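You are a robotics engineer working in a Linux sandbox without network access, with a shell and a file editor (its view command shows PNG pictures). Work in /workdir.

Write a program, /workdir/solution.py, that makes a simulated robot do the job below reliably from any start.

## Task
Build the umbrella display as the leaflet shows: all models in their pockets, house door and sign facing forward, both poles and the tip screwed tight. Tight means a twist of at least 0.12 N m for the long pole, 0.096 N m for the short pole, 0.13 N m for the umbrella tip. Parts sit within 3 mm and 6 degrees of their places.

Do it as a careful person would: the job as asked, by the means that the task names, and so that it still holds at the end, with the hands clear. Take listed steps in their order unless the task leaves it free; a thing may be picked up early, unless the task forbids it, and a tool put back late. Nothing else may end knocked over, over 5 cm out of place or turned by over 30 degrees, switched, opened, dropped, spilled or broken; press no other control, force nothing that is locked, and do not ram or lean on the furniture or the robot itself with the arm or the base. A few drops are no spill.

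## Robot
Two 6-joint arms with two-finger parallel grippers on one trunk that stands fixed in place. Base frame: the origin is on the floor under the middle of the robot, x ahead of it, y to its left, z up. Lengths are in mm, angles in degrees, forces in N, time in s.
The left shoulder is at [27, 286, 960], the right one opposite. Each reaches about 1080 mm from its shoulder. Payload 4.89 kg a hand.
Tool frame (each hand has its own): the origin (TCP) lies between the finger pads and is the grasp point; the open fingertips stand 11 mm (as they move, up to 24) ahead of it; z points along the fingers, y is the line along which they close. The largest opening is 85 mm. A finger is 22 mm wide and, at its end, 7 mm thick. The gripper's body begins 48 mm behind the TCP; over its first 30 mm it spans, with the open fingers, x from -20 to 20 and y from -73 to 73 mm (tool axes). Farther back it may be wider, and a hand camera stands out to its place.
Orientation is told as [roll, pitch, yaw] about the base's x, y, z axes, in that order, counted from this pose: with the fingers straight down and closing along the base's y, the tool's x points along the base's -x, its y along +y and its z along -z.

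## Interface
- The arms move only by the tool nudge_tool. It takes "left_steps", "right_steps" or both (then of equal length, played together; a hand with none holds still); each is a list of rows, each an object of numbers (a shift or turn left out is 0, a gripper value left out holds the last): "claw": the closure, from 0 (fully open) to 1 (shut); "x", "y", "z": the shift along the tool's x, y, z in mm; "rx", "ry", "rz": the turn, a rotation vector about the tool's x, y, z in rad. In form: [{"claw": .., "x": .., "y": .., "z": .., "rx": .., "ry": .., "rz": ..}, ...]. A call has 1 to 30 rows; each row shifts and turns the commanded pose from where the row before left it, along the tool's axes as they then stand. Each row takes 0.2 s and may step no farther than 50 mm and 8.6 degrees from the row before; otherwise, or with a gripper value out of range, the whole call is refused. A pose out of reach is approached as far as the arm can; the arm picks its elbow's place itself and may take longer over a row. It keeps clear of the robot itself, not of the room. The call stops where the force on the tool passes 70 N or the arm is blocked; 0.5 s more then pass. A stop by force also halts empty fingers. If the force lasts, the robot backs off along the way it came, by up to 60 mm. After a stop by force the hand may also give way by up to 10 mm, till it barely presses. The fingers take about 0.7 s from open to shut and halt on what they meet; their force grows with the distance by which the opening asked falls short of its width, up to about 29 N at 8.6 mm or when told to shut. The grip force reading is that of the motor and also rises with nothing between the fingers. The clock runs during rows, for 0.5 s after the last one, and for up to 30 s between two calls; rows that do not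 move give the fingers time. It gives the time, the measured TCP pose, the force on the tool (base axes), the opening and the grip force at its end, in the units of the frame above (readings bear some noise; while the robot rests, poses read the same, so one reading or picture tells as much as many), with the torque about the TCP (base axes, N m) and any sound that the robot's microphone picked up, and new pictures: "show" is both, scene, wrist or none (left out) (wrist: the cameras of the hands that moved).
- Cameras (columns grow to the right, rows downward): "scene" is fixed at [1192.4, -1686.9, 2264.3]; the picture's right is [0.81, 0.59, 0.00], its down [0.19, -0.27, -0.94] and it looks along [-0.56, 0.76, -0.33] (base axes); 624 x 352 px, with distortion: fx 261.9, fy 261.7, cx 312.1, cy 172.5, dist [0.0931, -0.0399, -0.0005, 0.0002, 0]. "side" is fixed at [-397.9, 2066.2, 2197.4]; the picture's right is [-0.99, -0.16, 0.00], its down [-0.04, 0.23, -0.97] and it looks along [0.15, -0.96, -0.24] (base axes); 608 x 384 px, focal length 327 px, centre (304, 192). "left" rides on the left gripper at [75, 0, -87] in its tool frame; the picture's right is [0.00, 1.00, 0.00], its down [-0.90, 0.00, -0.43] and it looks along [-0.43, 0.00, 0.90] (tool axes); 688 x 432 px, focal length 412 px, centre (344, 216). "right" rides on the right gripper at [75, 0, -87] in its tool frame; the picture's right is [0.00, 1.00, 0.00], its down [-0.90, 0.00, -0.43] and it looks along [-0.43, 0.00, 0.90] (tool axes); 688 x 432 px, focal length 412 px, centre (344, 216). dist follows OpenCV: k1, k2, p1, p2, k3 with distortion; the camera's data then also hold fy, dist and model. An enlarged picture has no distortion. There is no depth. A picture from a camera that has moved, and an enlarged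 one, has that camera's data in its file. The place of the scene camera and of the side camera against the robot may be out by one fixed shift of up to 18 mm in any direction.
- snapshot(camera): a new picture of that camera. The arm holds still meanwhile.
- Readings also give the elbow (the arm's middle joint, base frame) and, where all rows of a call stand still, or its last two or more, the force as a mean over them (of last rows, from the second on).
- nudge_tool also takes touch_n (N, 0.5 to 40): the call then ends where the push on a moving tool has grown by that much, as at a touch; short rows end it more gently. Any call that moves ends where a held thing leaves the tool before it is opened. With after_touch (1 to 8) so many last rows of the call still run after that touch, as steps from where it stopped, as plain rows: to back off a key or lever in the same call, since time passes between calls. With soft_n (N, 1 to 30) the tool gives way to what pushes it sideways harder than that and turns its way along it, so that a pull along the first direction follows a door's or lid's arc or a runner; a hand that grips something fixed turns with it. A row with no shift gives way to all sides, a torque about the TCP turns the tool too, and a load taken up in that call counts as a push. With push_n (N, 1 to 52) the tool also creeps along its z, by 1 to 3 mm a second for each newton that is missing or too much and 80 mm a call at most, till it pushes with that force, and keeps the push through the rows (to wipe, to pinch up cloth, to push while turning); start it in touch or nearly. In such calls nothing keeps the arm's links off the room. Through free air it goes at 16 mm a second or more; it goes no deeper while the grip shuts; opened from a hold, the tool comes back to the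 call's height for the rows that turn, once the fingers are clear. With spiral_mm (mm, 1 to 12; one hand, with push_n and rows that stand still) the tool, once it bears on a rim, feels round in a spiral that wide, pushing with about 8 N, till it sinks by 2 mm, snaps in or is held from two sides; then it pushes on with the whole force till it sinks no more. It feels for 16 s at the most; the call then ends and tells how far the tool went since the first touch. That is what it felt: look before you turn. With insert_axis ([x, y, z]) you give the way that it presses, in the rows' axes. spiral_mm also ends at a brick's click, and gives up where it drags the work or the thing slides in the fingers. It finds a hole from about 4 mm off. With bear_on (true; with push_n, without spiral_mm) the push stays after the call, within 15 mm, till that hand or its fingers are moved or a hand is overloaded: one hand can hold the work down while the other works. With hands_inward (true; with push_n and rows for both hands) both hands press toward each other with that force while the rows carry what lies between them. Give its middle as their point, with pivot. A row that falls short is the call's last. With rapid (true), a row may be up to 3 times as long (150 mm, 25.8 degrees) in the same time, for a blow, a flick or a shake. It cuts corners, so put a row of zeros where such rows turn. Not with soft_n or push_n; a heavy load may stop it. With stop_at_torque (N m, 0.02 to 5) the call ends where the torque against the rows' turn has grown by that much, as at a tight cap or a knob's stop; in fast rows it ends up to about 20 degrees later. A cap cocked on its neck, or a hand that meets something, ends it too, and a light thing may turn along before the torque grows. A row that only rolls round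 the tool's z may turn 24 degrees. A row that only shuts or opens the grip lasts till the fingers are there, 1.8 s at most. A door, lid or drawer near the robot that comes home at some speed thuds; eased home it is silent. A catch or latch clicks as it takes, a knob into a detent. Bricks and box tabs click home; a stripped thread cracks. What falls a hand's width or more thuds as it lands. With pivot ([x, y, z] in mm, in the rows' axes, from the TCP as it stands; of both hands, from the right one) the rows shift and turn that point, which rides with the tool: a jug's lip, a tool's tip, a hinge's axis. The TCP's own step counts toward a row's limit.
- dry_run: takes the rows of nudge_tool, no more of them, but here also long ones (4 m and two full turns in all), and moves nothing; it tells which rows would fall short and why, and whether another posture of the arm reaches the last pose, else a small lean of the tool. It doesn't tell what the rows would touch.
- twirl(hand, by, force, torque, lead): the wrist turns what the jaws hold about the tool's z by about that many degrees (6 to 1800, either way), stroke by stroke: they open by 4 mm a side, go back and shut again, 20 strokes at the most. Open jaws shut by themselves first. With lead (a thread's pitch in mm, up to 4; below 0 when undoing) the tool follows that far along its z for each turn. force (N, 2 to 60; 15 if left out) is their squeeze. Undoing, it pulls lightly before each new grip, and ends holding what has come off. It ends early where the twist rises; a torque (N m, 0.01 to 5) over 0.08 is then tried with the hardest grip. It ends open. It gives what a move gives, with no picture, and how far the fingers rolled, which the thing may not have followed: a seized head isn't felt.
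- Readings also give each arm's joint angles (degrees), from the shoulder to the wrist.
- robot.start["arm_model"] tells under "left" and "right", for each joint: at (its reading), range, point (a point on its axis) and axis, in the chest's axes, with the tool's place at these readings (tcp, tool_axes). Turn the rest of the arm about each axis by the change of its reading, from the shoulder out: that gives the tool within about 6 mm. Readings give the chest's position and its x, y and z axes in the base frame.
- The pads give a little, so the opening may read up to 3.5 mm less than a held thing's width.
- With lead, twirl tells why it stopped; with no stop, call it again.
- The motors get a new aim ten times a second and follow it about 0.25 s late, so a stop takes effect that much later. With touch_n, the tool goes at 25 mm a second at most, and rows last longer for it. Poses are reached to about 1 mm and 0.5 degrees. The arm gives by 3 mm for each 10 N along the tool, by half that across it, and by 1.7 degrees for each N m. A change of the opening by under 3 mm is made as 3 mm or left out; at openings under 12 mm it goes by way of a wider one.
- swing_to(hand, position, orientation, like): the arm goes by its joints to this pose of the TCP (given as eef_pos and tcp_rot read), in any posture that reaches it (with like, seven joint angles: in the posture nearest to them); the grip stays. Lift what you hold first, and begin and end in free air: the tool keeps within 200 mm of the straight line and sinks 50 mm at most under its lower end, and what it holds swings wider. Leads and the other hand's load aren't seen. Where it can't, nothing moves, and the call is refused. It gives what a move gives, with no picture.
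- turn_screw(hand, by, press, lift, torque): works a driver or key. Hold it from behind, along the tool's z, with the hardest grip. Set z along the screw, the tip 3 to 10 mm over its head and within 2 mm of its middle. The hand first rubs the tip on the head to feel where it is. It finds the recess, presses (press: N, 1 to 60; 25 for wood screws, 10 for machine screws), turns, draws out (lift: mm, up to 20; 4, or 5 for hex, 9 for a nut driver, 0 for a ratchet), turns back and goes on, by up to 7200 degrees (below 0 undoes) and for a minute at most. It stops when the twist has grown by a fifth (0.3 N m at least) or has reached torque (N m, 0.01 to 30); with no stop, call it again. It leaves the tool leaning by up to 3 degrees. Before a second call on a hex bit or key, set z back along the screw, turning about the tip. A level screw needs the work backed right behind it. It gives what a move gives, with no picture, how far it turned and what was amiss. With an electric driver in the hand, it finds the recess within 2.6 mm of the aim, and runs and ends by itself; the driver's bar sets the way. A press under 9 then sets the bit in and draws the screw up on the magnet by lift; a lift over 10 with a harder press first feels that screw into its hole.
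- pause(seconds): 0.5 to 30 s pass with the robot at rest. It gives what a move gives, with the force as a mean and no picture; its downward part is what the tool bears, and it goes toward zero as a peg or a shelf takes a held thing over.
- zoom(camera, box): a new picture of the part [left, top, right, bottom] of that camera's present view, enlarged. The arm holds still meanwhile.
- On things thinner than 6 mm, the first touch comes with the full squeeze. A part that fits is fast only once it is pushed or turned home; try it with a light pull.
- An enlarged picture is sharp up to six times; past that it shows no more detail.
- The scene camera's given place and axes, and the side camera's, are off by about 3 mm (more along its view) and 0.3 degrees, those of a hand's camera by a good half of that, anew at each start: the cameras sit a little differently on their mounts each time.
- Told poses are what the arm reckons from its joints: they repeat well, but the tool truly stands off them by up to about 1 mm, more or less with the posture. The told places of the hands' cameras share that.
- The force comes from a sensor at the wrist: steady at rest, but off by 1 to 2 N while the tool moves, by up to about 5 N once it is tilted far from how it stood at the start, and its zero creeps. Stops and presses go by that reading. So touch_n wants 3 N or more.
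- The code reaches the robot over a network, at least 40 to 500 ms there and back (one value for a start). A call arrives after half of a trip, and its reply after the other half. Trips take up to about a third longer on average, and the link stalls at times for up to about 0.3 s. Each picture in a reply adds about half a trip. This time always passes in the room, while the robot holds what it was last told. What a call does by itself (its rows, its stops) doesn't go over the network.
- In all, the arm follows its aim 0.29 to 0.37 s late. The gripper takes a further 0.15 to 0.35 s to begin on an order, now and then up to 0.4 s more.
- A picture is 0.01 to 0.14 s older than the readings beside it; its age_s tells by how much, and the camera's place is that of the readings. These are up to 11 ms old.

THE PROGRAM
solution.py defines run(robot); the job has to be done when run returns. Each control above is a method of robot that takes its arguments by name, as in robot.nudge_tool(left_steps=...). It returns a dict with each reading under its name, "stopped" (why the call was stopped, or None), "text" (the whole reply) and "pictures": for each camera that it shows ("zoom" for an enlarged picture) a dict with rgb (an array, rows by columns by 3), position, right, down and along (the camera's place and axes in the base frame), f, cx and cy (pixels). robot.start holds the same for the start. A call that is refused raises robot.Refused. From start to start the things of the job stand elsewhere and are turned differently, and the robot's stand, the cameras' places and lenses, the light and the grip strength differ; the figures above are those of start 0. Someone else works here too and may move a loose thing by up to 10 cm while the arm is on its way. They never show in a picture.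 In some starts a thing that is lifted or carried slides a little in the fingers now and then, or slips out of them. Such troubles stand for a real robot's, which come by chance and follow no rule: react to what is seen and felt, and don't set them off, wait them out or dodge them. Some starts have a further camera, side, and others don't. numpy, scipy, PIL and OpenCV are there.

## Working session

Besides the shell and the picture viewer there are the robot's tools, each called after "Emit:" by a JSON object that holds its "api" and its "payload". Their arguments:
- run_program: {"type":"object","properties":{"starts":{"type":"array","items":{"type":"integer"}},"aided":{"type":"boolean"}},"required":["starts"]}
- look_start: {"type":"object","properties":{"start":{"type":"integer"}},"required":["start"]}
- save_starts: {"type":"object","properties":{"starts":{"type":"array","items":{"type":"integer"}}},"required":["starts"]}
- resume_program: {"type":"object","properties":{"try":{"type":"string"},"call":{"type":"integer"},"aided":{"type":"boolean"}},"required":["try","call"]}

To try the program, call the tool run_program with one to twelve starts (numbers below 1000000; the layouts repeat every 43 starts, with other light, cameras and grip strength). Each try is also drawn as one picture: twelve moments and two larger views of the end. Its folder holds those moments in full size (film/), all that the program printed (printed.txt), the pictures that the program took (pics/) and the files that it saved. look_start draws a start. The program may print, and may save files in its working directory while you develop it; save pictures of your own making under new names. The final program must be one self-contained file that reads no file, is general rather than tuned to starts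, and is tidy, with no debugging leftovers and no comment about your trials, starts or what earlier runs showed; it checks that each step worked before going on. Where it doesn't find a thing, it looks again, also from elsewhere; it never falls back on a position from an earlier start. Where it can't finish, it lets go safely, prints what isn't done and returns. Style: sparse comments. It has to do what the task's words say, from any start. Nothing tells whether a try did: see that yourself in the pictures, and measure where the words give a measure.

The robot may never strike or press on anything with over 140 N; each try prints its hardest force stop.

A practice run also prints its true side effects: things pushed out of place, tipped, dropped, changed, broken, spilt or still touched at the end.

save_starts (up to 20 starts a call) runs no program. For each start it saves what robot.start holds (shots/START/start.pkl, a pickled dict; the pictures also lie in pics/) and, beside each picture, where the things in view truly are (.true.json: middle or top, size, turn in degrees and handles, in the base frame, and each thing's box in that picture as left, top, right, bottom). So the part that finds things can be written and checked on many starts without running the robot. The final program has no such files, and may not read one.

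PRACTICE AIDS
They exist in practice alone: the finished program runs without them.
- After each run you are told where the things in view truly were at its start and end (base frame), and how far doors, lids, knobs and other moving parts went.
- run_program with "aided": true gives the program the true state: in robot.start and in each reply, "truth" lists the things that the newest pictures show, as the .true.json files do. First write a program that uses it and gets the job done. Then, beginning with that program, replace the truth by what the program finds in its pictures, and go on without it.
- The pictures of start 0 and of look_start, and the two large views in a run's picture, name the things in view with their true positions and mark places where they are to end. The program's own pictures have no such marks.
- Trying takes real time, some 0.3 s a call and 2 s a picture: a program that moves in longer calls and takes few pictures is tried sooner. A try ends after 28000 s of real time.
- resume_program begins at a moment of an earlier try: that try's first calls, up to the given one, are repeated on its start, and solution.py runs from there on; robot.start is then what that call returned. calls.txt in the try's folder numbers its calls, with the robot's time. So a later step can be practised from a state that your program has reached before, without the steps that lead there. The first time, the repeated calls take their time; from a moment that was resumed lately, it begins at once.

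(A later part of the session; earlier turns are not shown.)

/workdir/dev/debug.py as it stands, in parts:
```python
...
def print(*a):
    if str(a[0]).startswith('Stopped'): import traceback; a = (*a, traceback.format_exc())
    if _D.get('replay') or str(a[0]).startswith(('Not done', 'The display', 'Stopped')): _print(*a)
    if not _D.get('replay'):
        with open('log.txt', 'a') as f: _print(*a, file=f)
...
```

Emit:
{"api": "run_program", "payload": {"starts": [161,162,163,164,165,167,168,169,170,171,173,252]}}

```text
start 161: the program ran to its end; ended at 1214 s after 389 calls; force stops 0; side effects: none; picture: runs/048_start161/film.png
truly, at the start (base frame, mm): display house middle [702.0, -162.0, 763.0], turned -81.0 degrees; display boat middle [580.0, -181.0, 755.0], turned 176.0 degrees; display car middle [564.0, -13.0, 755.0], turned 7.0 degrees; display sign middle [579.0, 242.0, 760.0], turned 86.0 degrees; foot ring middle [587.0, 128.0, 745.0], turned -32.0 degrees; umbrella canopy middle [773.0, 300.0, 768.0], turned 49.0 degrees; long pole middle [785.0, -202.0, 789.0], turned -91.0 degrees; short pole middle [786.0, -150.0, 788.0], turned -91.0 degrees; umbrella tip middle [642.0, -108.0, 749.0], turned 148.0 degrees; display base middle [720.0, 55.0, 759.0], turned -90.0 degrees; leaflet middle [949.0, -45.0, 873.0], turned -90.0 degrees; pole board middle [786.0, -150.0, 753.0], turned -91.0 degrees; plug-in holder middle [710.0, 508.0, 750.0], turned -90.0 degrees; driving monitor middle [645.0, 530.0, 768.0], turned -90.0 degrees; driving monitor middle [710.0, 530.0, 768.0], turned -90.0 degrees
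truly, at the end (base frame, mm): display house middle [752.0, 109.0, 777.0], turned -90.0 degrees; display boat middle [755.0, 4.0, 769.0], turned -90.0 degrees; display car middle [694.0, 56.0, 769.0], turned -89.0 degrees; display sign middle [651.0, 56.0, 774.0], turned -90.0 degrees; umbrella canopy middle [740.0, 56.0, 880.0], turned -89.0 degrees; umbrella tip middle [740.0, 55.0, 923.0], turned 162.0 degrees; driving monitor middle [645.0, 530.0, 768.0], turned -90.0 degrees
The display is built.

start 162: the program ran to its end; ended at 1128 s after 399 calls; force stops 0; side effects: none; picture: runs/048_start162/film.png
truly, at the start (base frame, mm): display house middle [772.0, -121.0, 763.0], turned 117.0 degrees; display boat middle [578.0, 114.0, 755.0], turned 161.0 degrees; display car middle [594.0, 2.0, 755.0], turned 9.0 degrees; display sign middle [654.0, 403.0, 760.0], turned -83.0 degrees; foot ring middle [701.0, -78.0, 745.0], turned -79.0 degrees; umbrella canopy middle [809.0, 314.0, 768.0], turned 90.0 degrees; long pole middle [852.0, -146.0, 789.0], turned -113.0 degrees; short pole middle [872.0, -98.0, 788.0], turned -113.0 degrees; umbrella tip middle [737.0, -207.0, 755.0], turned 17.0 degrees; display base middle [770.0, 105.0, 759.0], turned -90.0 degrees; memory stick middle [725.0, 525.0, 773.0], turned -90.0 degrees; antenna middle [795.0, 525.0, 778.0], turned -90.0 degrees; driving monitor middle [695.0, 580.0, 768.0], turned -90.0 degrees
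truly, at the end (base frame, mm): display house middle [802.0, 159.0, 777.0], turned -90.0 degrees; display car middle [745.0, 105.0, 769.0], turned -90.0 degrees; display sign middle [701.0, 105.0, 774.0], turned -90.0 degrees; umbrella canopy middle [790.0, 105.0, 880.0], turned 91.0 degrees; umbrella tip middle [790.0, 105.0, 923.0], turned -24.0 degrees; driving monitor middle [695.0, 580.0, 768.0], turned -90.0 degrees
The display is built.

start 163: the program ran to its end; ended at 1550 s after 567 calls; force stops 0; side effects: none; picture: runs/048_start163/film.png
truly, at the start (base frame, mm): display house middle [761.0, -146.0, 763.0], turned -50.0 degrees; display boat middle [1007.0, -177.0, 755.0], turned -134.0 degrees; display car middle [606.0, -30.0, 755.0], turned 32.0 degrees; display sign middle [664.0, -152.0, 760.0], turned -152.0 degrees; foot ring middle [645.0, 132.0, 745.0], turned 16.0 degrees; umbrella canopy middle [788.0, 267.0, 768.0], turned -179.0 degrees; long pole middle [840.0, -262.0, 789.0], turned -90.0 degrees; short pole middle [840.0, -210.0, 788.0], turned -90.0 degrees; umbrella tip middle [931.0, -105.0, 749.0], turned 22.0 degrees; memory stick middle [725.0, 425.0, 773.0], turned -90.0 degrees; antenna middle [795.0, 425.0, 778.0], turned -90.0 degrees; driving monitor middle [695.0, 480.0, 768.0], turned -90.0 degrees; plug-in holder middle [760.0, 458.0, 750.0], turned -90.0 degrees; driving monitor middle [760.0, 480.0, 768.0], turned -90.0 degrees; driving monitor middle [825.0, 480.0, 768.0], turned -90.0 degrees; display base middle [770.0, 5.0, 759.0], turned -90.0 degrees
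truly, at the end (base frame, mm): display house middle [802.0, 59.0, 777.0], turned -90.0 degrees; display boat middle [805.0, -47.0, 769.0], turned -90.0 degrees; display car middle [745.0, 4.0, 769.0], turned -90.0 degrees; display sign middle [701.0, 5.0, 774.0], turned -90.0 degrees; umbrella canopy middle [791.0, 5.0, 880.0], turned 88.0 degrees; umbrella tip middle [791.0, 5.0, 923.0], turned 35.0 degrees
tip: the tip can not be set down as it is held
tip: stopped in row 9 (right hand): the held thing left the tool; the commanded pose is now the measured one
tip: no hand can take the tip
tip: no hand can take the tip
tip: no hand can take the tip
The display is built.

start 164: the program ran to its end; ended at 1252 s after 423 calls; force stops 0; side effects: none; picture: runs/048_start164/film.png
truly, at the start (base frame, mm): display house middle [588.0, -76.0, 763.0], turned -170.0 degrees; display boat middle [658.0, -163.0, 755.0], turned 26.0 degrees; display car middle [593.0, -257.0, 755.0], turned 9.0 degrees; display sign middle [563.0, 293.0, 760.0], turned -171.0 degrees; foot ring middle [861.0, 2.0, 745.0], turned 176.0 degrees; umbrella canopy middle [741.0, 249.0, 768.0], turned -113.0 degrees; long pole middle [759.0, -255.0, 789.0], turned -102.0 degrees; short pole middle [769.0, -204.0, 788.0], turned -102.0 degrees; umbrella tip middle [597.0, -145.0, 749.0], turned -115.0 degrees; display base middle [720.0, 5.0, 759.0], turned -90.0 degrees; memory stick middle [675.0, 425.0, 773.0], turned -90.0 degrees; antenna middle [745.0, 425.0, 778.0], turned -90.0 degrees; driving monitor middle [645.0, 480.0, 768.0], turned -90.0 degrees; plug-in holder middle [710.0, 458.0, 750.0], turned -90.0 degrees; driving monitor middle [710.0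, 480.0, 768.0], turned -90.0 degrees; pole board middle [769.0, -204.0, 753.0], turned -102.0 degrees
truly, at the end (base frame, mm): display house middle [752.0, 59.0, 777.0], turned -90.0 degrees; display boat middle [755.0, -47.0, 769.0], turned -90.0 degrees; display car middle [695.0, 5.0, 769.0], turned -90.0 degrees; display sign middle [651.0, 5.0, 774.0], turned -90.0 degrees; foot ring middle [740.0, 5.0, 765.0], turned 136.0 degrees; umbrella canopy middle [741.0, 5.0, 880.0], turned -89.0 degrees; umbrella tip middle [740.0, 5.0, 923.0], turned 150.0 degrees; driving monitor middle [645.0, 480.0, 768.0], turned -90.0 degrees
The display is built.

start 165: the program ran to its end; ended at 1576 s after 519 calls; force stops 0; side effects: none; picture: runs/048_start165/film.png
truly, at the start (base frame, mm): display house middle [622.0, -67.0, 763.0], turned 67.0 degrees; display boat middle [720.0, -58.0, 755.0], turned -138.0 degrees; display car middle [617.0, 121.0, 755.0], turned 5.0 degrees; display sign middle [619.0, 253.0, 760.0], turned 53.0 degrees; foot ring middle [923.0, 200.0, 745.0], turned 108.0 degrees; umbrella canopy middle [830.0, 352.0, 768.0], turned 158.0 degrees; long pole middle [830.0, -161.0, 789.0], turned -108.0 degrees; short pole middle [846.0, -111.0, 788.0], turned -108.0 degrees; umbrella tip middle [908.0, 12.0, 749.0], turned -75.0 degrees; display base middle [770.0, 105.0, 759.0], turned -90.0 degrees; memory stick middle [725.0, 525.0, 773.0], turned -90.0 degrees; antenna middle [795.0, 525.0, 778.0], turned -90.0 degrees; driving monitor middle [695.0, 580.0, 768.0], turned -90.0 degrees; plug-in holder middle [760.0, 558.0, 750.0], turned -90.0 degrees; driving monitor middle [760.0, 580.0, 768.0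], turned -90.0 degrees; pole board middle [846.0, -111.0, 753.0], turned -108.0 degrees
truly, at the end (base frame, mm): display house middle [802.0, 159.0, 777.0], turned -89.0 degrees; display boat middle [804.0, 53.0, 769.0], turned -90.0 degrees; display car middle [744.0, 105.0, 769.0], turned -90.0 degrees; display sign middle [701.0, 105.0, 774.0], turned -90.0 degrees; foot ring middle [790.0, 106.0, 765.0], turned 83.0 degrees; umbrella canopy middle [790.0, 105.0, 879.0], turned 90.0 degrees; umbrella tip middle [790.0, 105.0, 923.0], turned -158.0 degrees; driving monitor middle [695.0, 580.0, 768.0], turned -90.0 degrees
The display is built.

start 167: the program ran to its end; ended at 1233 s after 433 calls; force stops 0; side effects: none; picture: runs/048_start167/film.png
truly, at the start (base frame, mm): display house middle [607.0, 191.0, 763.0], turned 75.0 degrees; display boat middle [619.0, 32.0, 755.0], turned 84.0 degrees; display car middle [593.0, 320.0, 755.0], turned -99.0 degrees; display sign middle [698.0, 423.0, 760.0], turned -122.0 degrees; foot ring middle [597.0, 426.0, 745.0], turned 174.0 degrees; umbrella canopy middle [836.0, 410.0, 768.0], turned -93.0 degrees; long pole middle [915.0, -52.0, 789.0], turned -72.0 degrees; short pole middle [900.0, -2.0, 788.0], turned -72.0 degrees; umbrella tip middle [585.0, 120.0, 749.0], turned 14.0 degrees; memory stick middle [725.0, 625.0, 773.0], turned -90.0 degrees; driving monitor middle [695.0, 680.0, 768.0], turned -90.0 degrees; antenna middle [795.0, 625.0, 778.0], turned -90.0 degrees; pole board middle [900.0, -2.0, 753.0], turned -72.0 degrees; driving monitor middle [760.0, 680.0, 768.0], turned -90.0 degrees; plug-in holder middle [760.0, 658.0, 750.0], turned -90.0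 degrees; display base middle [770.0, 205.0, 759.0], turned -90.0 degrees
truly, at the end (base frame, mm): display house middle [802.0, 259.0, 777.0], turned -90.0 degrees; display boat middle [804.0, 153.0, 769.0], turned -90.0 degrees; display car middle [745.0, 205.0, 769.0], turned -90.0 degrees; display sign middle [701.0, 205.0, 774.0], turned -90.0 degrees; umbrella canopy middle [790.0, 205.0, 879.0], turned -89.0 degrees; umbrella tip middle [790.0, 205.0, 923.0], turned 169.0 degrees; driving monitor middle [695.0, 680.0, 768.0], turned -90.0 degrees
The display is built.

start 168: the program ran to its end; ended at 1194 s after 431 calls; force stops 0; side effects: none; picture: runs/048_start168/film.png
truly, at the start (base frame, mm): display house middle [582.0, 58.0, 763.0], turned 163.0 degrees; display boat middle [609.0, -97.0, 755.0], turned -89.0 degrees; display car middle [614.0, -31.0, 755.0], turned -176.0 degrees; display sign middle [675.0, 366.0, 760.0], turned 86.0 degrees; foot ring middle [691.0, 9.0, 745.0], turned 33.0 degrees; umbrella canopy middle [810.0, 361.0, 768.0], turned 174.0 degrees; long pole middle [830.0, -125.0, 789.0], turned -57.0 degrees; short pole middle [802.0, -81.0, 788.0], turned -57.0 degrees; umbrella tip middle [894.0, 182.0, 749.0], turned -47.0 degrees; pole board middle [802.0, -81.0, 753.0], turned -57.0 degrees; display base middle [770.0, 155.0, 759.0], turned -90.0 degrees; memory stick middle [725.0, 575.0, 773.0], turned -90.0 degrees
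truly, at the end (base frame, mm): display house middle [802.0, 210.0, 777.0], turned -90.0 degrees; display boat middle [804.0, 104.0, 769.0], turned -90.0 degrees; display car middle [744.0, 156.0, 769.0], turned -90.0 degrees; display sign middle [702.0, 156.0, 774.0], turned -90.0 degrees; umbrella canopy middle [790.0, 155.0, 880.0], turned 91.0 degrees; umbrella tip middle [790.0, 156.0, 923.0], turned -176.0 degrees; driving monitor middle [695.0, 630.0, 768.0], turned -90.0 degrees
boat: stopped in row 4 (left hand): the held thing left the tool; the commanded pose is now the measured one
The display is built.

start 169: the program ran to its end; ended at 1237 s after 464 calls; force stops 0; side effects: none; picture: runs/048_start169/film.png
truly, at the start (base frame, mm): display house middle [721.0, -142.0, 763.0], turned -145.0 degrees; display boat middle [632.0, -72.0, 755.0], turned 2.0 degrees; display car middle [594.0, -171.0, 755.0], turned -110.0 degrees; display sign middle [910.0, 148.0, 760.0], turned 99.0 degrees; foot ring middle [596.0, 1.0, 745.0], turned -113.0 degrees; umbrella canopy middle [799.0, 318.0, 768.0], turned -170.0 degrees; long pole middle [826.0, -212.0, 789.0], turned -75.0 degrees; short pole middle [813.0, -162.0, 788.0], turned -75.0 degrees; umbrella tip middle [596.0, 8.0, 759.0], turned 6.0 degrees; display base middle [770.0, 55.0, 759.0], turned -90.0 degrees; memory stick middle [725.0, 475.0, 773.0], turned -90.0 degrees; antenna middle [795.0, 475.0, 778.0], turned -90.0 degrees; plug-in holder middle [760.0, 508.0, 750.0], turned -90.0 degrees; driving monitor middle [760.0, 530.0, 768.0], turned -90.0 degrees; driving monitor middle [825.0, 530.0, 768.0], turned -90.0 degrees; pole board middle [813.0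, -162.0, 753.0], turned -75.0 degrees
truly, at the end (base frame, mm): display house middle [802.0, 109.0, 777.0], turned -90.0 degrees; display boat middle [804.0, 3.0, 769.0], turned -90.0 degrees; display car middle [745.0, 55.0, 769.0], turned -90.0 degrees; display sign middle [701.0, 55.0, 774.0], turned -90.0 degrees; umbrella canopy middle [791.0, 55.0, 879.0], turned -91.0 degrees; long pole middle [790.0, 55.0, 809.0], turned -70.0 degrees; umbrella tip middle [790.0, 55.0, 923.0], turned 171.0 degrees
The display is built.

start 170: the program ran to its end; ended at 1170 s after 421 calls; force stops 0; side effects: none; picture: runs/048_start170/film.png
truly, at the start (base frame, mm): display house middle [746.0, -155.0, 763.0], turned 13.0 degrees; display boat middle [714.0, -268.0, 755.0], turned -173.0 degrees; display car middle [576.0, -146.0, 755.0], turned 88.0 degrees; display sign middle [609.0, 142.0, 760.0], turned -114.0 degrees; foot ring middle [644.0, -116.0, 745.0], turned 114.0 degrees; umbrella canopy middle [799.0, 264.0, 768.0], turned 113.0 degrees; long pole middle [844.0, -250.0, 789.0], turned -103.0 degrees; short pole middle [856.0, -200.0, 788.0], turned -103.0 degrees; umbrella tip middle [619.0, 3.0, 749.0], turned 51.0 degrees; display base middle [770.0, 5.0, 759.0], turned -90.0 degrees; memory stick middle [725.0, 425.0, 773.0], turned -90.0 degrees
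truly, at the end (base frame, mm): display house middle [802.0, 59.0, 777.0], turned -90.0 degrees; display boat middle [804.0, -47.0, 769.0], turned -90.0 degrees; display car middle [744.0, 5.0, 769.0], turned -90.0 degrees; display sign middle [701.0, 5.0, 774.0], turned -90.0 degrees; umbrella canopy middle [790.0, 4.0, 879.0], turned 89.0 degrees; umbrella tip middle [790.0, 5.0, 923.0], turned 151.0 degrees
The display is built.

start 171: the program ran to its end; ended at 1292 s after 443 calls; force stops 0; side effects: none; picture: runs/048_start171/film.png
truly, at the start (base frame, mm): display house middle [632.0, 43.0, 763.0], turned -106.0 degrees; display boat middle [679.0, -247.0, 755.0], turned 116.0 degrees; display car middle [672.0, -163.0, 755.0], turned 58.0 degrees; display sign middle [588.0, 203.0, 760.0], turned -74.0 degrees; foot ring middle [633.0, -32.0, 745.0], turned -116.0 degrees; umbrella canopy middle [776.0, 274.0, 768.0], turned -6.0 degrees; long pole middle [833.0, -205.0, 789.0], turned -102.0 degrees; short pole middle [844.0, -154.0, 788.0], turned -102.0 degrees; umbrella tip middle [922.0, 149.0, 749.0], turned 47.0 degrees; memory stick middle [725.0, 475.0, 773.0], turned -90.0 degrees; antenna middle [795.0, 475.0, 778.0], turned -90.0 degrees; driving monitor middle [695.0, 530.0, 768.0], turned -90.0 degrees; driving monitor middle [760.0, 530.0, 768.0], turned -90.0 degrees; plug-in holder middle [760.0, 508.0, 750.0], turned -90.0 degrees; driving monitor middle [825.0, 530.0, 768.0], turned -90.0 degrees; display base middle [770.0, 55.0, 759.0], turned -90.0 degrees
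truly, at the end (base frame, mm): display house middle [802.0, 109.0, 777.0], turned -90.0 degrees; display boat middle [804.0, 3.0, 769.0], turned -90.0 degrees; display car middle [744.0, 55.0, 769.0], turned -90.0 degrees; display sign middle [701.0, 55.0, 774.0], turned -90.0 degrees; umbrella canopy middle [790.0, 55.0, 880.0], turned -89.0 degrees; umbrella tip middle [790.0, 55.0, 923.0], turned -110.0 degrees
tip: the tip has moved
The display is built.

start 173: the program ran to its end; ended at 1335 s after 509 calls; force stops 0; side effects: none; picture: runs/048_start173/film.png
truly, at the start (base frame, mm): display house middle [609.0, 105.0, 763.0], turned 81.0 degrees; display boat middle [590.0, -33.0, 755.0], turned -162.0 degrees; display car middle [686.0, -97.0, 755.0], turned 104.0 degrees; display sign middle [581.0, 419.0, 760.0], turned 118.0 degrees; umbrella canopy middle [776.0, 376.0, 768.0], turned -97.0 degrees; long pole middle [865.0, -107.0, 789.0], turned -92.0 degrees; short pole middle [867.0, -55.0, 788.0], turned -92.0 degrees; umbrella tip middle [710.0, 27.0, 749.0], turned 19.0 degrees; display base middle [770.0, 155.0, 759.0], turned -90.0 degrees; antenna middle [795.0, 575.0, 778.0], turned -90.0 degrees; leaflet middle [1054.0, 232.0, 873.0], turned -87.0 degrees; plug-in holder middle [760.0, 608.0, 750.0], turned -90.0 degrees; driving monitor middle [695.0, 630.0, 768.0], turned -90.0 degrees; driving monitor middle [760.0, 630.0, 768.0], turned -90.0 degrees; driving monitor middle [825.0, 630.0, 768.0], turned -90.0 degrees; pole board middle [867.0, -55.0, 753.0], turned -92.0 degrees
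truly, at the end (base frame, mm): display house middle [802.0, 209.0, 777.0], turned -90.0 degrees; display boat middle [805.0, 103.0, 769.0], turned -90.0 degrees; display car middle [745.0, 155.0, 769.0], turned -90.0 degrees; display sign middle [702.0, 155.0, 774.0], turned -90.0 degrees; foot ring middle [790.0, 155.0, 765.0], turned -73.0 degrees; umbrella canopy middle [790.0, 155.0, 880.0], turned -93.0 degrees; long pole middle [790.0, 155.0, 809.0], turned -97.0 degrees; umbrella tip middle [790.0, 155.0, 923.0], turned 125.0 degrees; driving monitor middle [695.0, 630.0, 768.0], turned -90.0 degrees
car: stopped in row 14 (left hand): the held thing left the tool; the commanded pose is now the measured one
car: stopped in row 5 (left hand): the held thing left the tool; the commanded pose is now the measured one
The display is built.

start 252: the program ran to its end; ended at 1288 s after 444 calls; force stops 0; side effects: none; picture: runs/048_start252/film.png
truly, at the start (base frame, mm): display house middle [541.0, 150.0, 763.0], turned -17.0 degrees; display boat middle [897.0, -37.0, 755.0], turned 79.0 degrees; display car middle [896.0, -180.0, 755.0], turned 139.0 degrees; display sign middle [894.0, -292.0, 760.0], turned -109.0 degrees; foot ring middle [910.0, 66.0, 745.0], turned -13.0 degrees; umbrella canopy middle [714.0, -360.0, 768.0], turned 104.0 degrees; long pole middle [723.0, 169.0, 789.0], turned 106.0 degrees; short pole middle [737.0, 119.0, 788.0], turned 106.0 degrees; umbrella tip middle [591.0, -194.0, 749.0], turned -75.0 degrees; leaflet middle [436.0, -169.0, 873.0], turned 84.0 degrees; pole board middle [737.0, 119.0, 753.0], turned 106.0 degrees; display base middle [730.0, -105.0, 759.0], turned 90.0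 degrees
truly, at the end (base frame, mm): display house middle [697.0, -158.0, 777.0], turned 90.0 degrees; display boat middle [696.0, -52.0, 769.0], turned 89.0 degrees; display car middle [755.0, -105.0, 769.0], turned 90.0 degrees; display sign middle [798.0, -105.0, 774.0], turned 90.0 degrees; umbrella canopy middle [709.0, -104.0, 879.0], turned 89.0 degrees; umbrella tip middle [709.0, -104.0, 923.0], turned 74.0 degrees; leaflet middle [451.0, -795.0, 873.0], turned 90.0 degrees; driving monitor middle [675.0, -580.0, 768.0], turned 90.0 degrees
The display is built.
```

```bash
cd /workdir; ls runs/048_start162 runs/048_start162/film; grep -i twirl runs/048_start162/calls.txt; for d in runs/048_*; do echo $d $(grep -c twirl $d/calls.txt); done
```

```text
runs/048_start162:
calls.txt
film
film.png
pics
printed.txt
solution.py

runs/048_start162/film:
00_0s.png
01_47s.png
02_71s.png
03_116s.png
04_171s.png
05_213s.png
06_278s.png
07_350s.png
08_434s.png
09_677s.png
10_900s.png
11_1128s.png
232 561.0 s twirl
233 608.0 s twirl
285 759.5 s twirl
286 806.6 s twirl
383 1042.5 s twirl
384 1095.9 s twirl
runs/048_start161 6
runs/048_start162 6
runs/048_start163 6
runs/048_start164 6
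runs/048_start165 6
runs/048_start167 6
runs/048_start168 6
runs/048_start169 6
runs/048_start170 6
runs/048_start171 6
runs/048_start173 6
runs/048_start252 6
```

View /workdir/runs/048_start162/film.png

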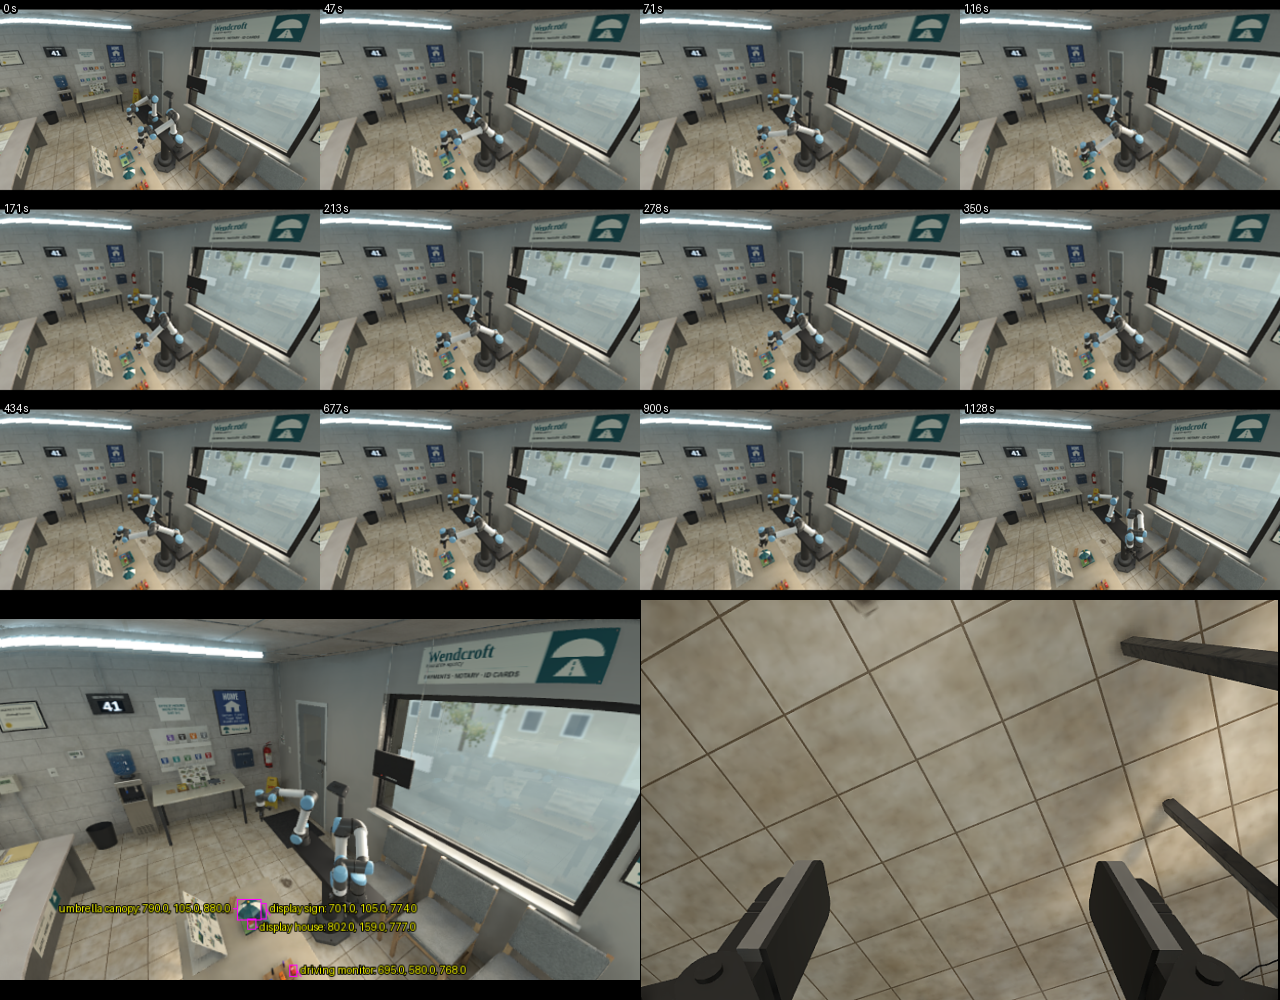

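```bash
cd /workdir && cat mont.py; ls runs/048_start162/pics | tail -8; files=""; for s in 161 162 163 164 165 167; do files="$files $(ls runs/048_start$s/pics/*_{left,right}.png 2>/dev/null | sort | tail -3 | tr '\n' ' ')"; done; python mont.py /tmp/m1.png 3 0.75 $files; files=""; for s in 168 169 170 171 173 252; do files="$files $(ls runs/048_start$s/pics/*_{left,right}.png 2>/dev/null | sort | tail -3 | tr '\n' ' ')"; done; python mont.py /tmp/m2.png 3 0.75 $files
```

```text
import sys,cv2,numpy as np
def mont(files,out,cols=3,scale=1.0,labels=None):
    ims=[cv2.imread(f) if isinstance(f,str) else f for f in files]
    h=max(i.shape[0] for i in ims); w=max(i.shape[1] for i in ims)
    rows=(len(ims)+cols-1)//cols
    M=np.zeros((rows*h,cols*w,3),np.uint8)
    for k,i in enumerate(ims):
        i=i.copy()
        lab=labels[k] if labels else (files[k] if isinstance(files[k],str) else str(k))
        cv2.putText(i,lab[-34:],(3,14),0,0.5,(0,255,255),1)
        M[k//cols*h:k//cols*h+i.shape[0],k%cols*w:k%cols*w+i.shape[1]]=i
    if scale!=1: M=cv2.resize(M,None,fx=scale,fy=scale,interpolation=cv2.INTER_AREA if scale<1 else cv2.INTER_CUBIC)
    cv2.imwrite(out,M)
if __name__=='__main__':
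    mont(sys.argv[4:],sys.argv[1],int(sys.argv[2]),float(sys.argv[3]))
438_left.json
438_left.png
440_left.json
440_left.png
442_left.json
442_left.png
444_left.json
444_left.png
```

View /tmp/m1.png

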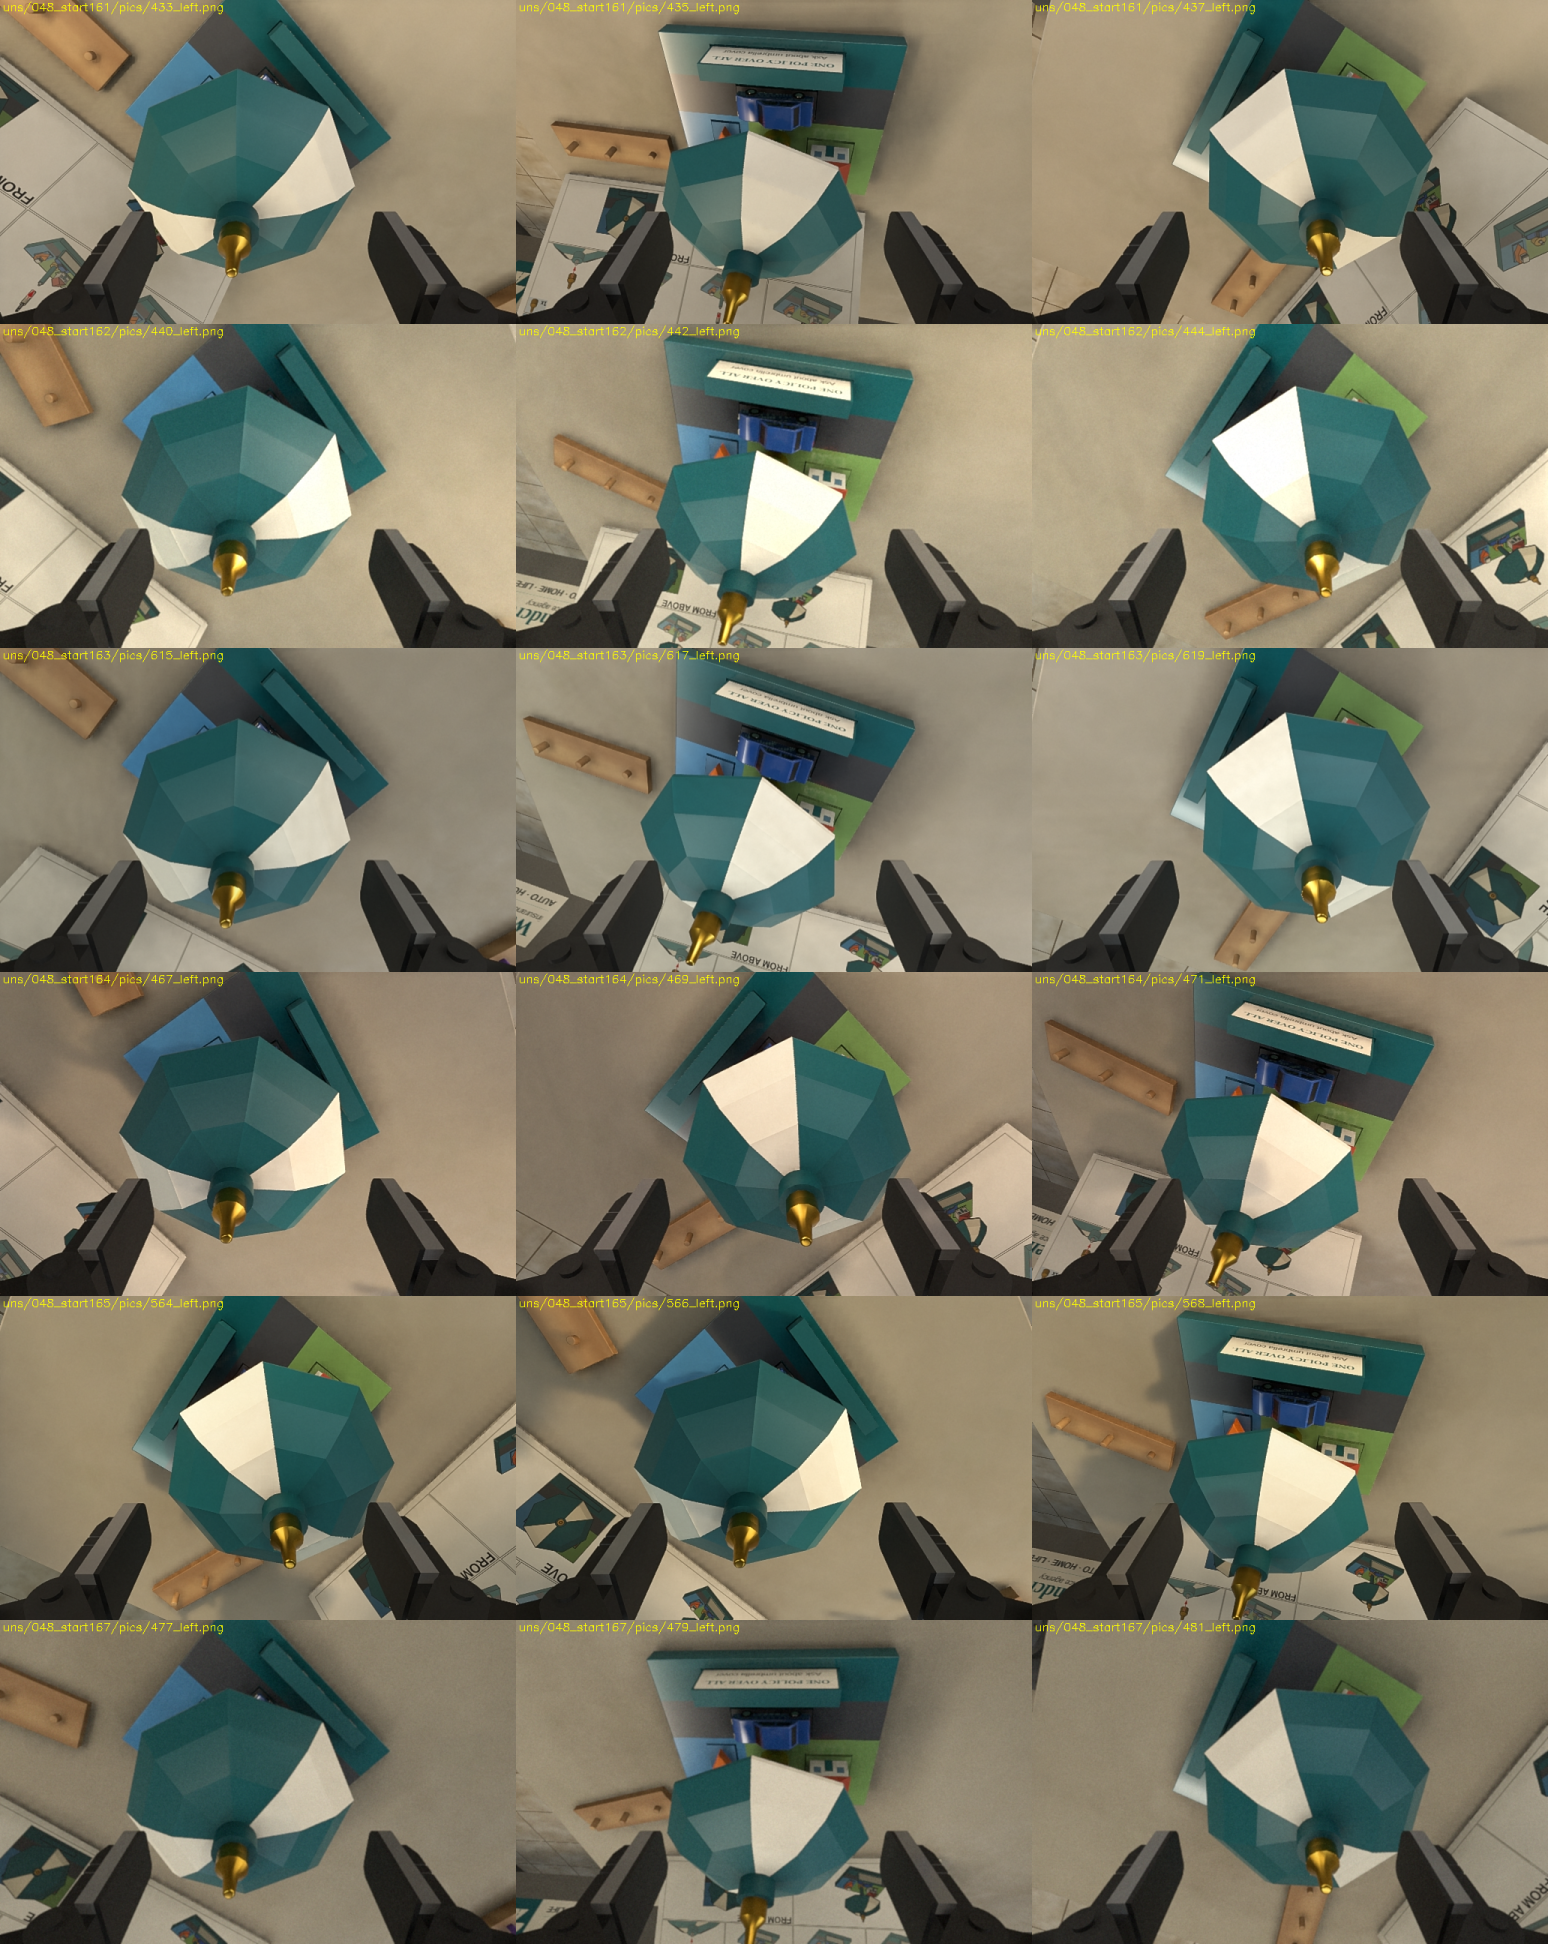

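View /tmp/m2.png

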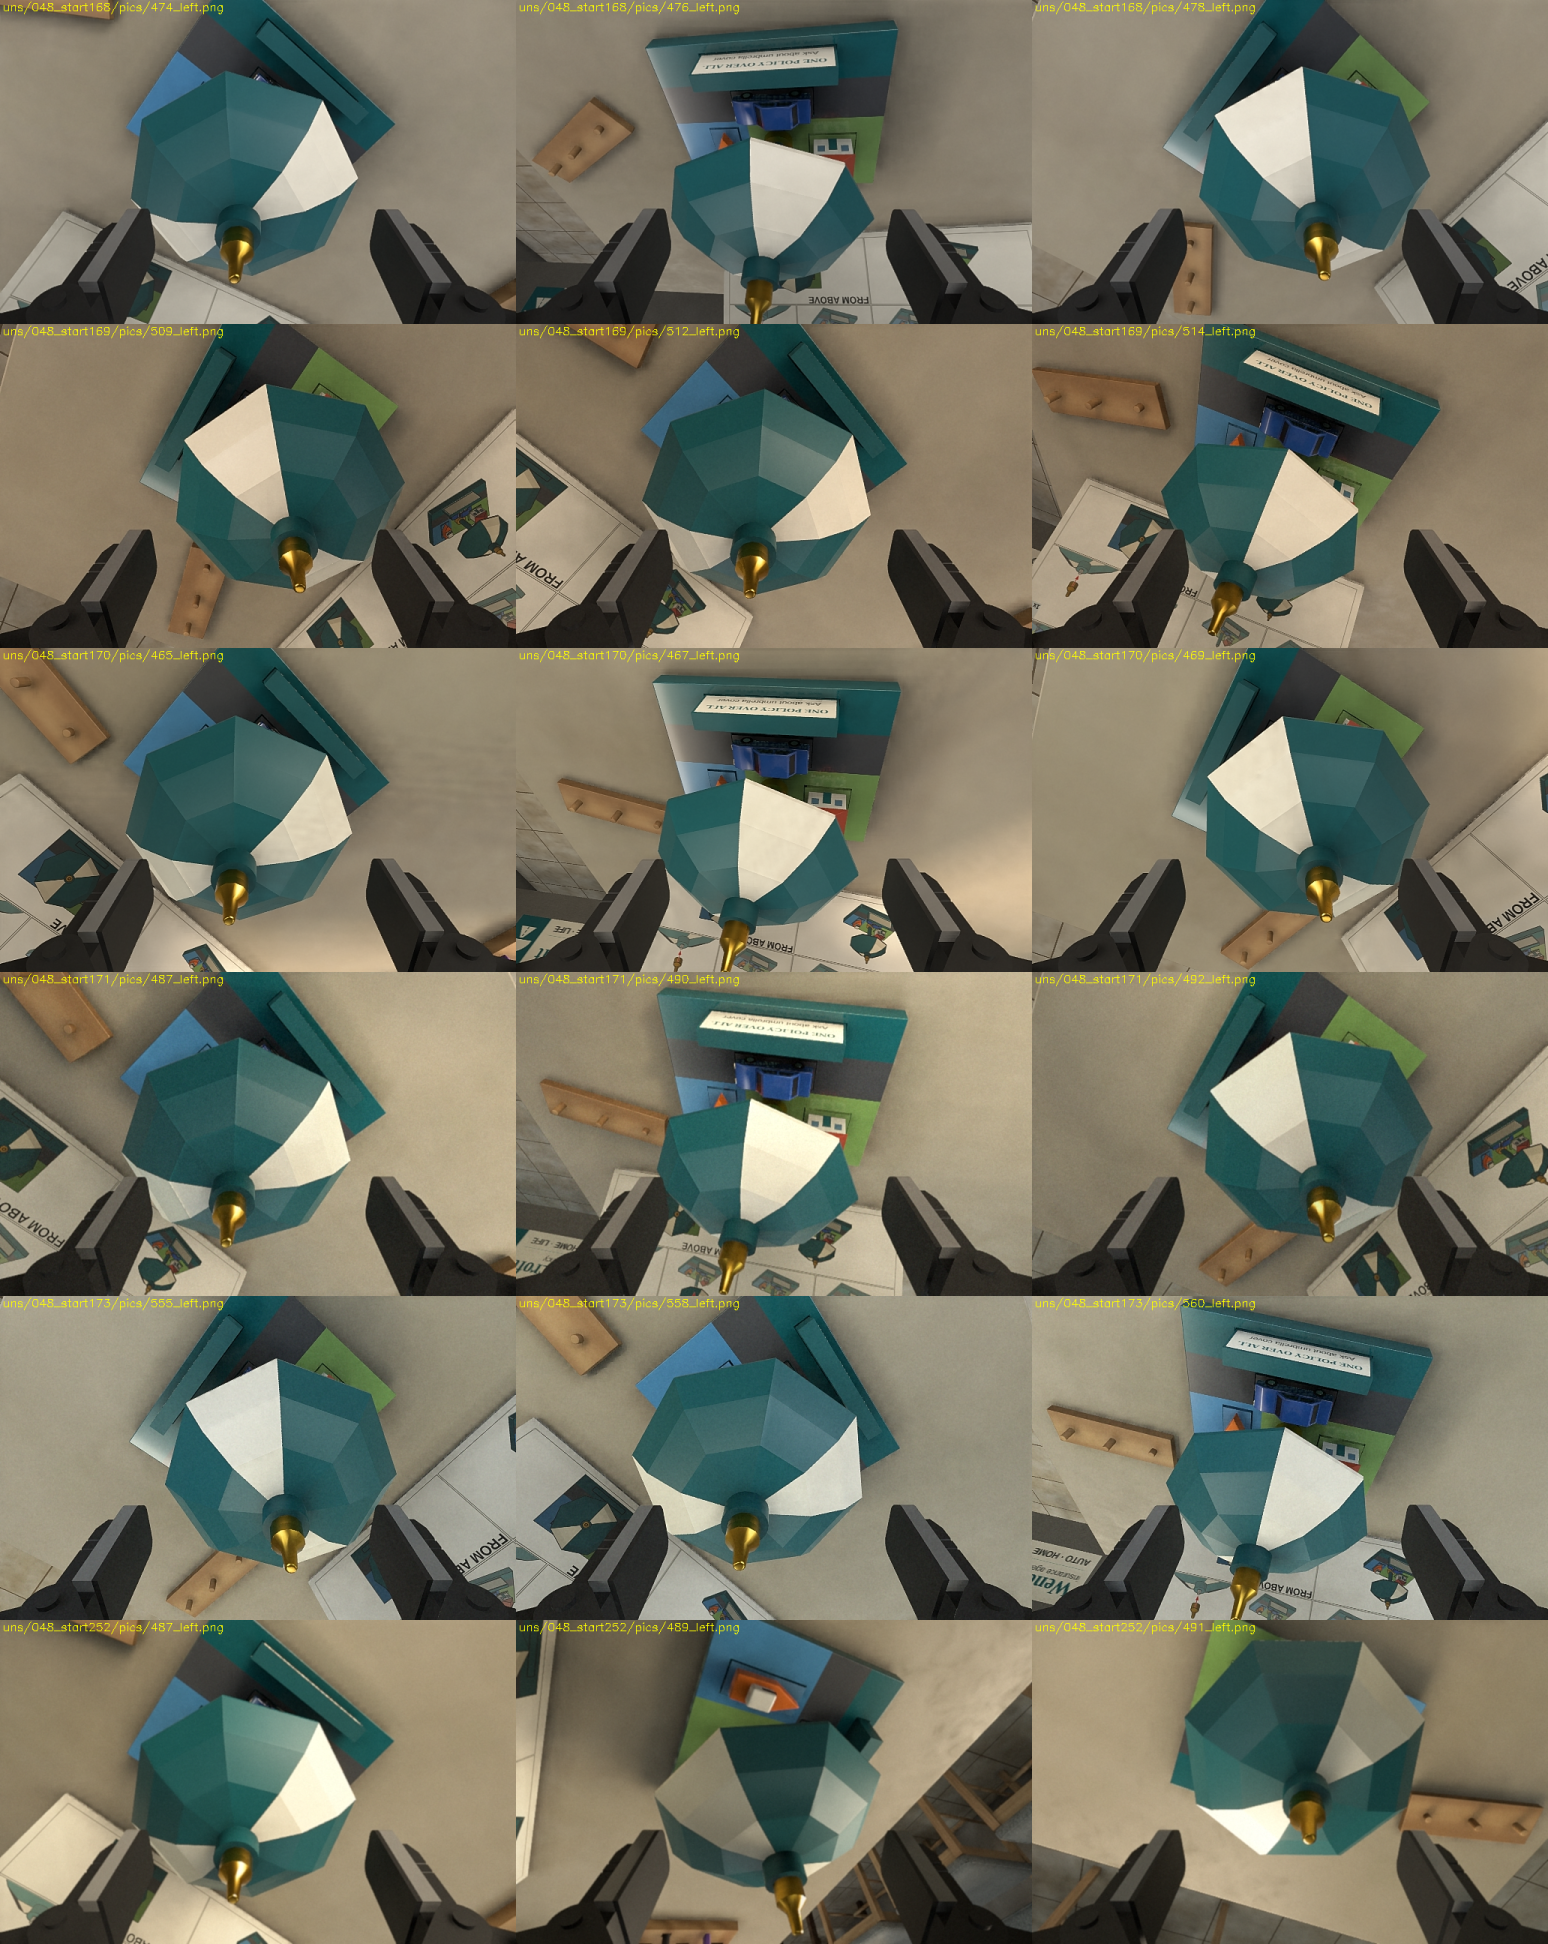

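```bash
cd /workdir && ls dev; cat dev/e_tip5.py; for f in dev/e_tip3.py dev/e_tip4.py; do echo "== $f"; cat $f; done; cat runs/047_start40/printed.txt | head -40; for d in runs/048_*; do echo $d $(grep twirl $d/calls.txt | tail -2 | tr '\n' ' '); done
```

```text
calls.py
collect.py
colours.pkl
core.py
crop.py
debug.py
dims.json
dims.py
drops.py
e_pole.py
e_tip.py
e_tip2.py
e_tip3.py
e_tip4.py
e_tip5.py
ed.py
lib.py
models0.py
ov.py
p1.py
p2.py
p3.py
p4.py
p5.py
pv.py
replay.py
stats.py
t_aim.py
t_axis.py
t_cal.py
t_close.py
t_crop.py
t_cyaw.py
t_drag.py
t_drag2.py
t_drag3.py
t_ends.py
t_fall.py
t_h.py
t_h2.py
t_h3.py
t_lost.py
t_low.py
t_mask.py
t_paint.py
t_peck.py
t_plan.py
t_seat.py
t_show.py
t_slips.py
t_stud.py
t_survey.py
t_sv.py
t_sv2.py
tools.py
twirls.py
views.py
x_drag.py
x_drop.py
x_shade.py
x_sq.py
x_yaw.py
import math
import numpy as np
NAMES = ('long pole', 'short pole', 'umbrella canopy', 'umbrella tip')
def run(robot):
    def yaws():
        t = {}
        for cam in ('scene', 'left', 'right'):
            t.update({x['name']: x['yaw'] for x in robot.snapshot(camera=cam)['truth']})
            if all(n in t for n in NAMES): break
        return [t.get(n) for n in NAMES]
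    robot.swing_to(hand='right', position=[600, -230, 1000], orientation=[90, 0, 0])
    robot.swing_to(hand='right', position=[640, -220, 850], orientation=[90, 0, 0])
    print(yaws())
    r = robot.twirl(hand='left', by=1020, force=FORCE, torque=TQ, lead=1.25)
    print(FORCE, TQ, r['fingers rolled'], r['strokes'], r['stopped'], yaws())
    robot.nudge_tool(left_steps=[{'claw': 1.0}])
    out = []
    for i in range(8):
        r = robot.nudge_tool(left_steps=[{'rz': math.radians(2)}])
        out.append('%.2f %s' % (r['left_wrist_torque'][2], [int(y or 0) for y in yaws()]))
    print(' | '.join(out))
== dev/e_tip3.py
import math
import numpy as np
NAMES = ('short pole', 'umbrella canopy', 'umbrella tip')
def run(robot):
    def yaws():
        t = {}
        for cam in ('scene', 'left'):
            t.update({x['name']: x['yaw'] for x in robot.snapshot(camera=cam)['truth']})
            if all(n in t for n in NAMES[1:]): break
        return [t.get(n) for n in NAMES[1:]]
    def tw(**k):
        r = robot.twirl(hand='left', lead=1.25, **k)
        print(k, r['fingers rolled'], r['strokes'], (r['stopped'] or '')[-40:], yaws())
        return r
    def still(n=3):
        return np.mean([robot.nudge_tool(left_steps=[{}])['left_wrist_torque'][2] for _ in range(n)]).round(3)
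    def centre(r, to):
        d = r['left_joint angles'][6] - to
        n = max(1, math.ceil(abs(d) / 20))
        r = robot.nudge_tool(left_steps=[{'rz': math.radians(d / n)}] * n + [{}] * 2)
        print('roll', r['left_joint angles'][6], 'open', still(5))
    def steps(n, d):
        out = []
        for i in range(n):
            r = robot.nudge_tool(left_steps=[{'rz': math.radians(d)}])
            out.append('%.0f:%.2f %s' % (r['left_tcp_rot'][2], r['left_wrist_torque'][2], '%.0f,%.0f' % tuple(y or 999 for y in yaws())))
        print(' | '.join(out))
    r = tw(by=1020, force=15, torque=0.185)
    robot.nudge_tool(left_steps=[{'claw': 1.0}])
    steps(14, -2.5)
    steps(22, 2.5)
    robot.nudge_tool(left_steps=[{'claw': 0.7}])
    print('open', still(5))
== dev/e_tip4.py
import math
import numpy as np
NAMES = ('umbrella canopy', 'umbrella tip')
def run(robot):
    def yaws():
        t = {}
        for cam in ('scene', 'left'):
            t.update({x['name']: x['yaw'] for x in robot.snapshot(camera=cam)['truth']})
            if all(n in t for n in NAMES): break
        return [t.get(n) for n in NAMES]
    def still(n=3):
        return np.mean([robot.nudge_tool(left_steps=[{}])['left_wrist_torque'][2] for _ in range(n)]).round(3)
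    def steps(n, d):
        out = []
        for i in range(n):
            r = robot.nudge_tool(left_steps=[{'rz': math.radians(d)}])
            out.append('%.0f:%.2f %s' % (r['left_tcp_rot'][2], r['left_wrist_torque'][2], '%.0f,%.0f' % tuple(y or 999 for y in yaws())))
        print(' | '.join(out))
    print(yaws(), 'open', still(6), robot.start['left_joint angles'])
    robot.nudge_tool(left_steps=[{'claw': 1.0}])
    print('shut', still(4), yaws())
    steps(12, 2)
    robot.nudge_tool(left_steps=[{'claw': 0.7}])
    print('open', still(6))
    for tq in (0.2, 0.2):
        r = robot.twirl(hand='left', by=400, force=15, torque=tq, lead=1.25)
        print(r['fingers rolled'], r['stopped'], yaws())
[-71.0, -33.0, 92.0, 19.0]
15 0.2 420.0 5 the twist at the wrist rose to the torque asked for [-75.0, -41.0, 84.0, -59.0]
0.26 [-75, -42, 83, -60] | 0.29 [-76, -42, 83, -61] | 0.29 [-76, -43, 82, -61] | 0.29 [-76, -43, 82, -62] | 0.30 [-77, -43, 81, -62] | 0.26 [-77, -44, 81, -63] | 0.26 [-77, -44, 80, -64] | 0.26 [-78, -44, 80, -64]
runs/048_start161 373 1129.3 s twirl 374 1175.9 s twirl
runs/048_start162 383 1042.5 s twirl 384 1095.9 s twirl
runs/048_start163 551 1467.9 s twirl 552 1513.3 s twirl
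runs/048_start164 407 1172.0 s twirl 408 1218.6 s twirl
runs/048_start165 503 1495.8 s twirl 504 1541.3 s twirl
runs/048_start167 417 1156.5 s twirl 418 1202.0 s twirl
runs/048_start168 415 1115.4 s twirl 416 1160.3 s twirl
runs/048_start169 448 1161.5 s twirl 449 1205.8 s twirl
runs/048_start170 405 1090.0 s twirl 406 1135.3 s twirl
runs/048_start171 427 1215.7 s twirl 428 1259.9 s twirl
runs/048_start173 493 1255.2 s twirl 494 1301.8 s twirl
runs/048_start252 427 1202.6 s twirl 428 1248.3 s twirl
```

```bash
cd /workdir && cat > dev/e_tip6.py <<'EOF'
import math
import numpy as np
NAMES = ('umbrella canopy', 'umbrella tip')
def run(robot):
    def yaws():
        t = {}
        for cam in ('scene', 'left'):
            t.update({x['name']: x['yaw'] for x in robot.snapshot(camera=cam)['truth']})
            if all(n in t for n in NAMES): break
        return [t.get(n) for n in NAMES]
    def still(n=3):
        return np.mean([robot.nudge_tool(left_steps=[{}])['left_wrist_torque'][2] for _ in range(n)]).round(3)
    print(robot.start['stopped'], yaws(), 'open', still(6))
    robot.nudge_tool(left_steps=[{'claw': 1.0}])
    print('shut', still(4), yaws())
    out = []
    for i in range(7):
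        r = robot.nudge_tool(left_steps=[{'rz': math.radians(1.5)}])
        out.append('%.2f %s' % (still(2), '%.0f,%.0f' % tuple(y or 999 for y in yaws())))
    print(' | '.join(out))
EOF
cp dev/e_tip6.py solution.py
```

```text
(no output)
```

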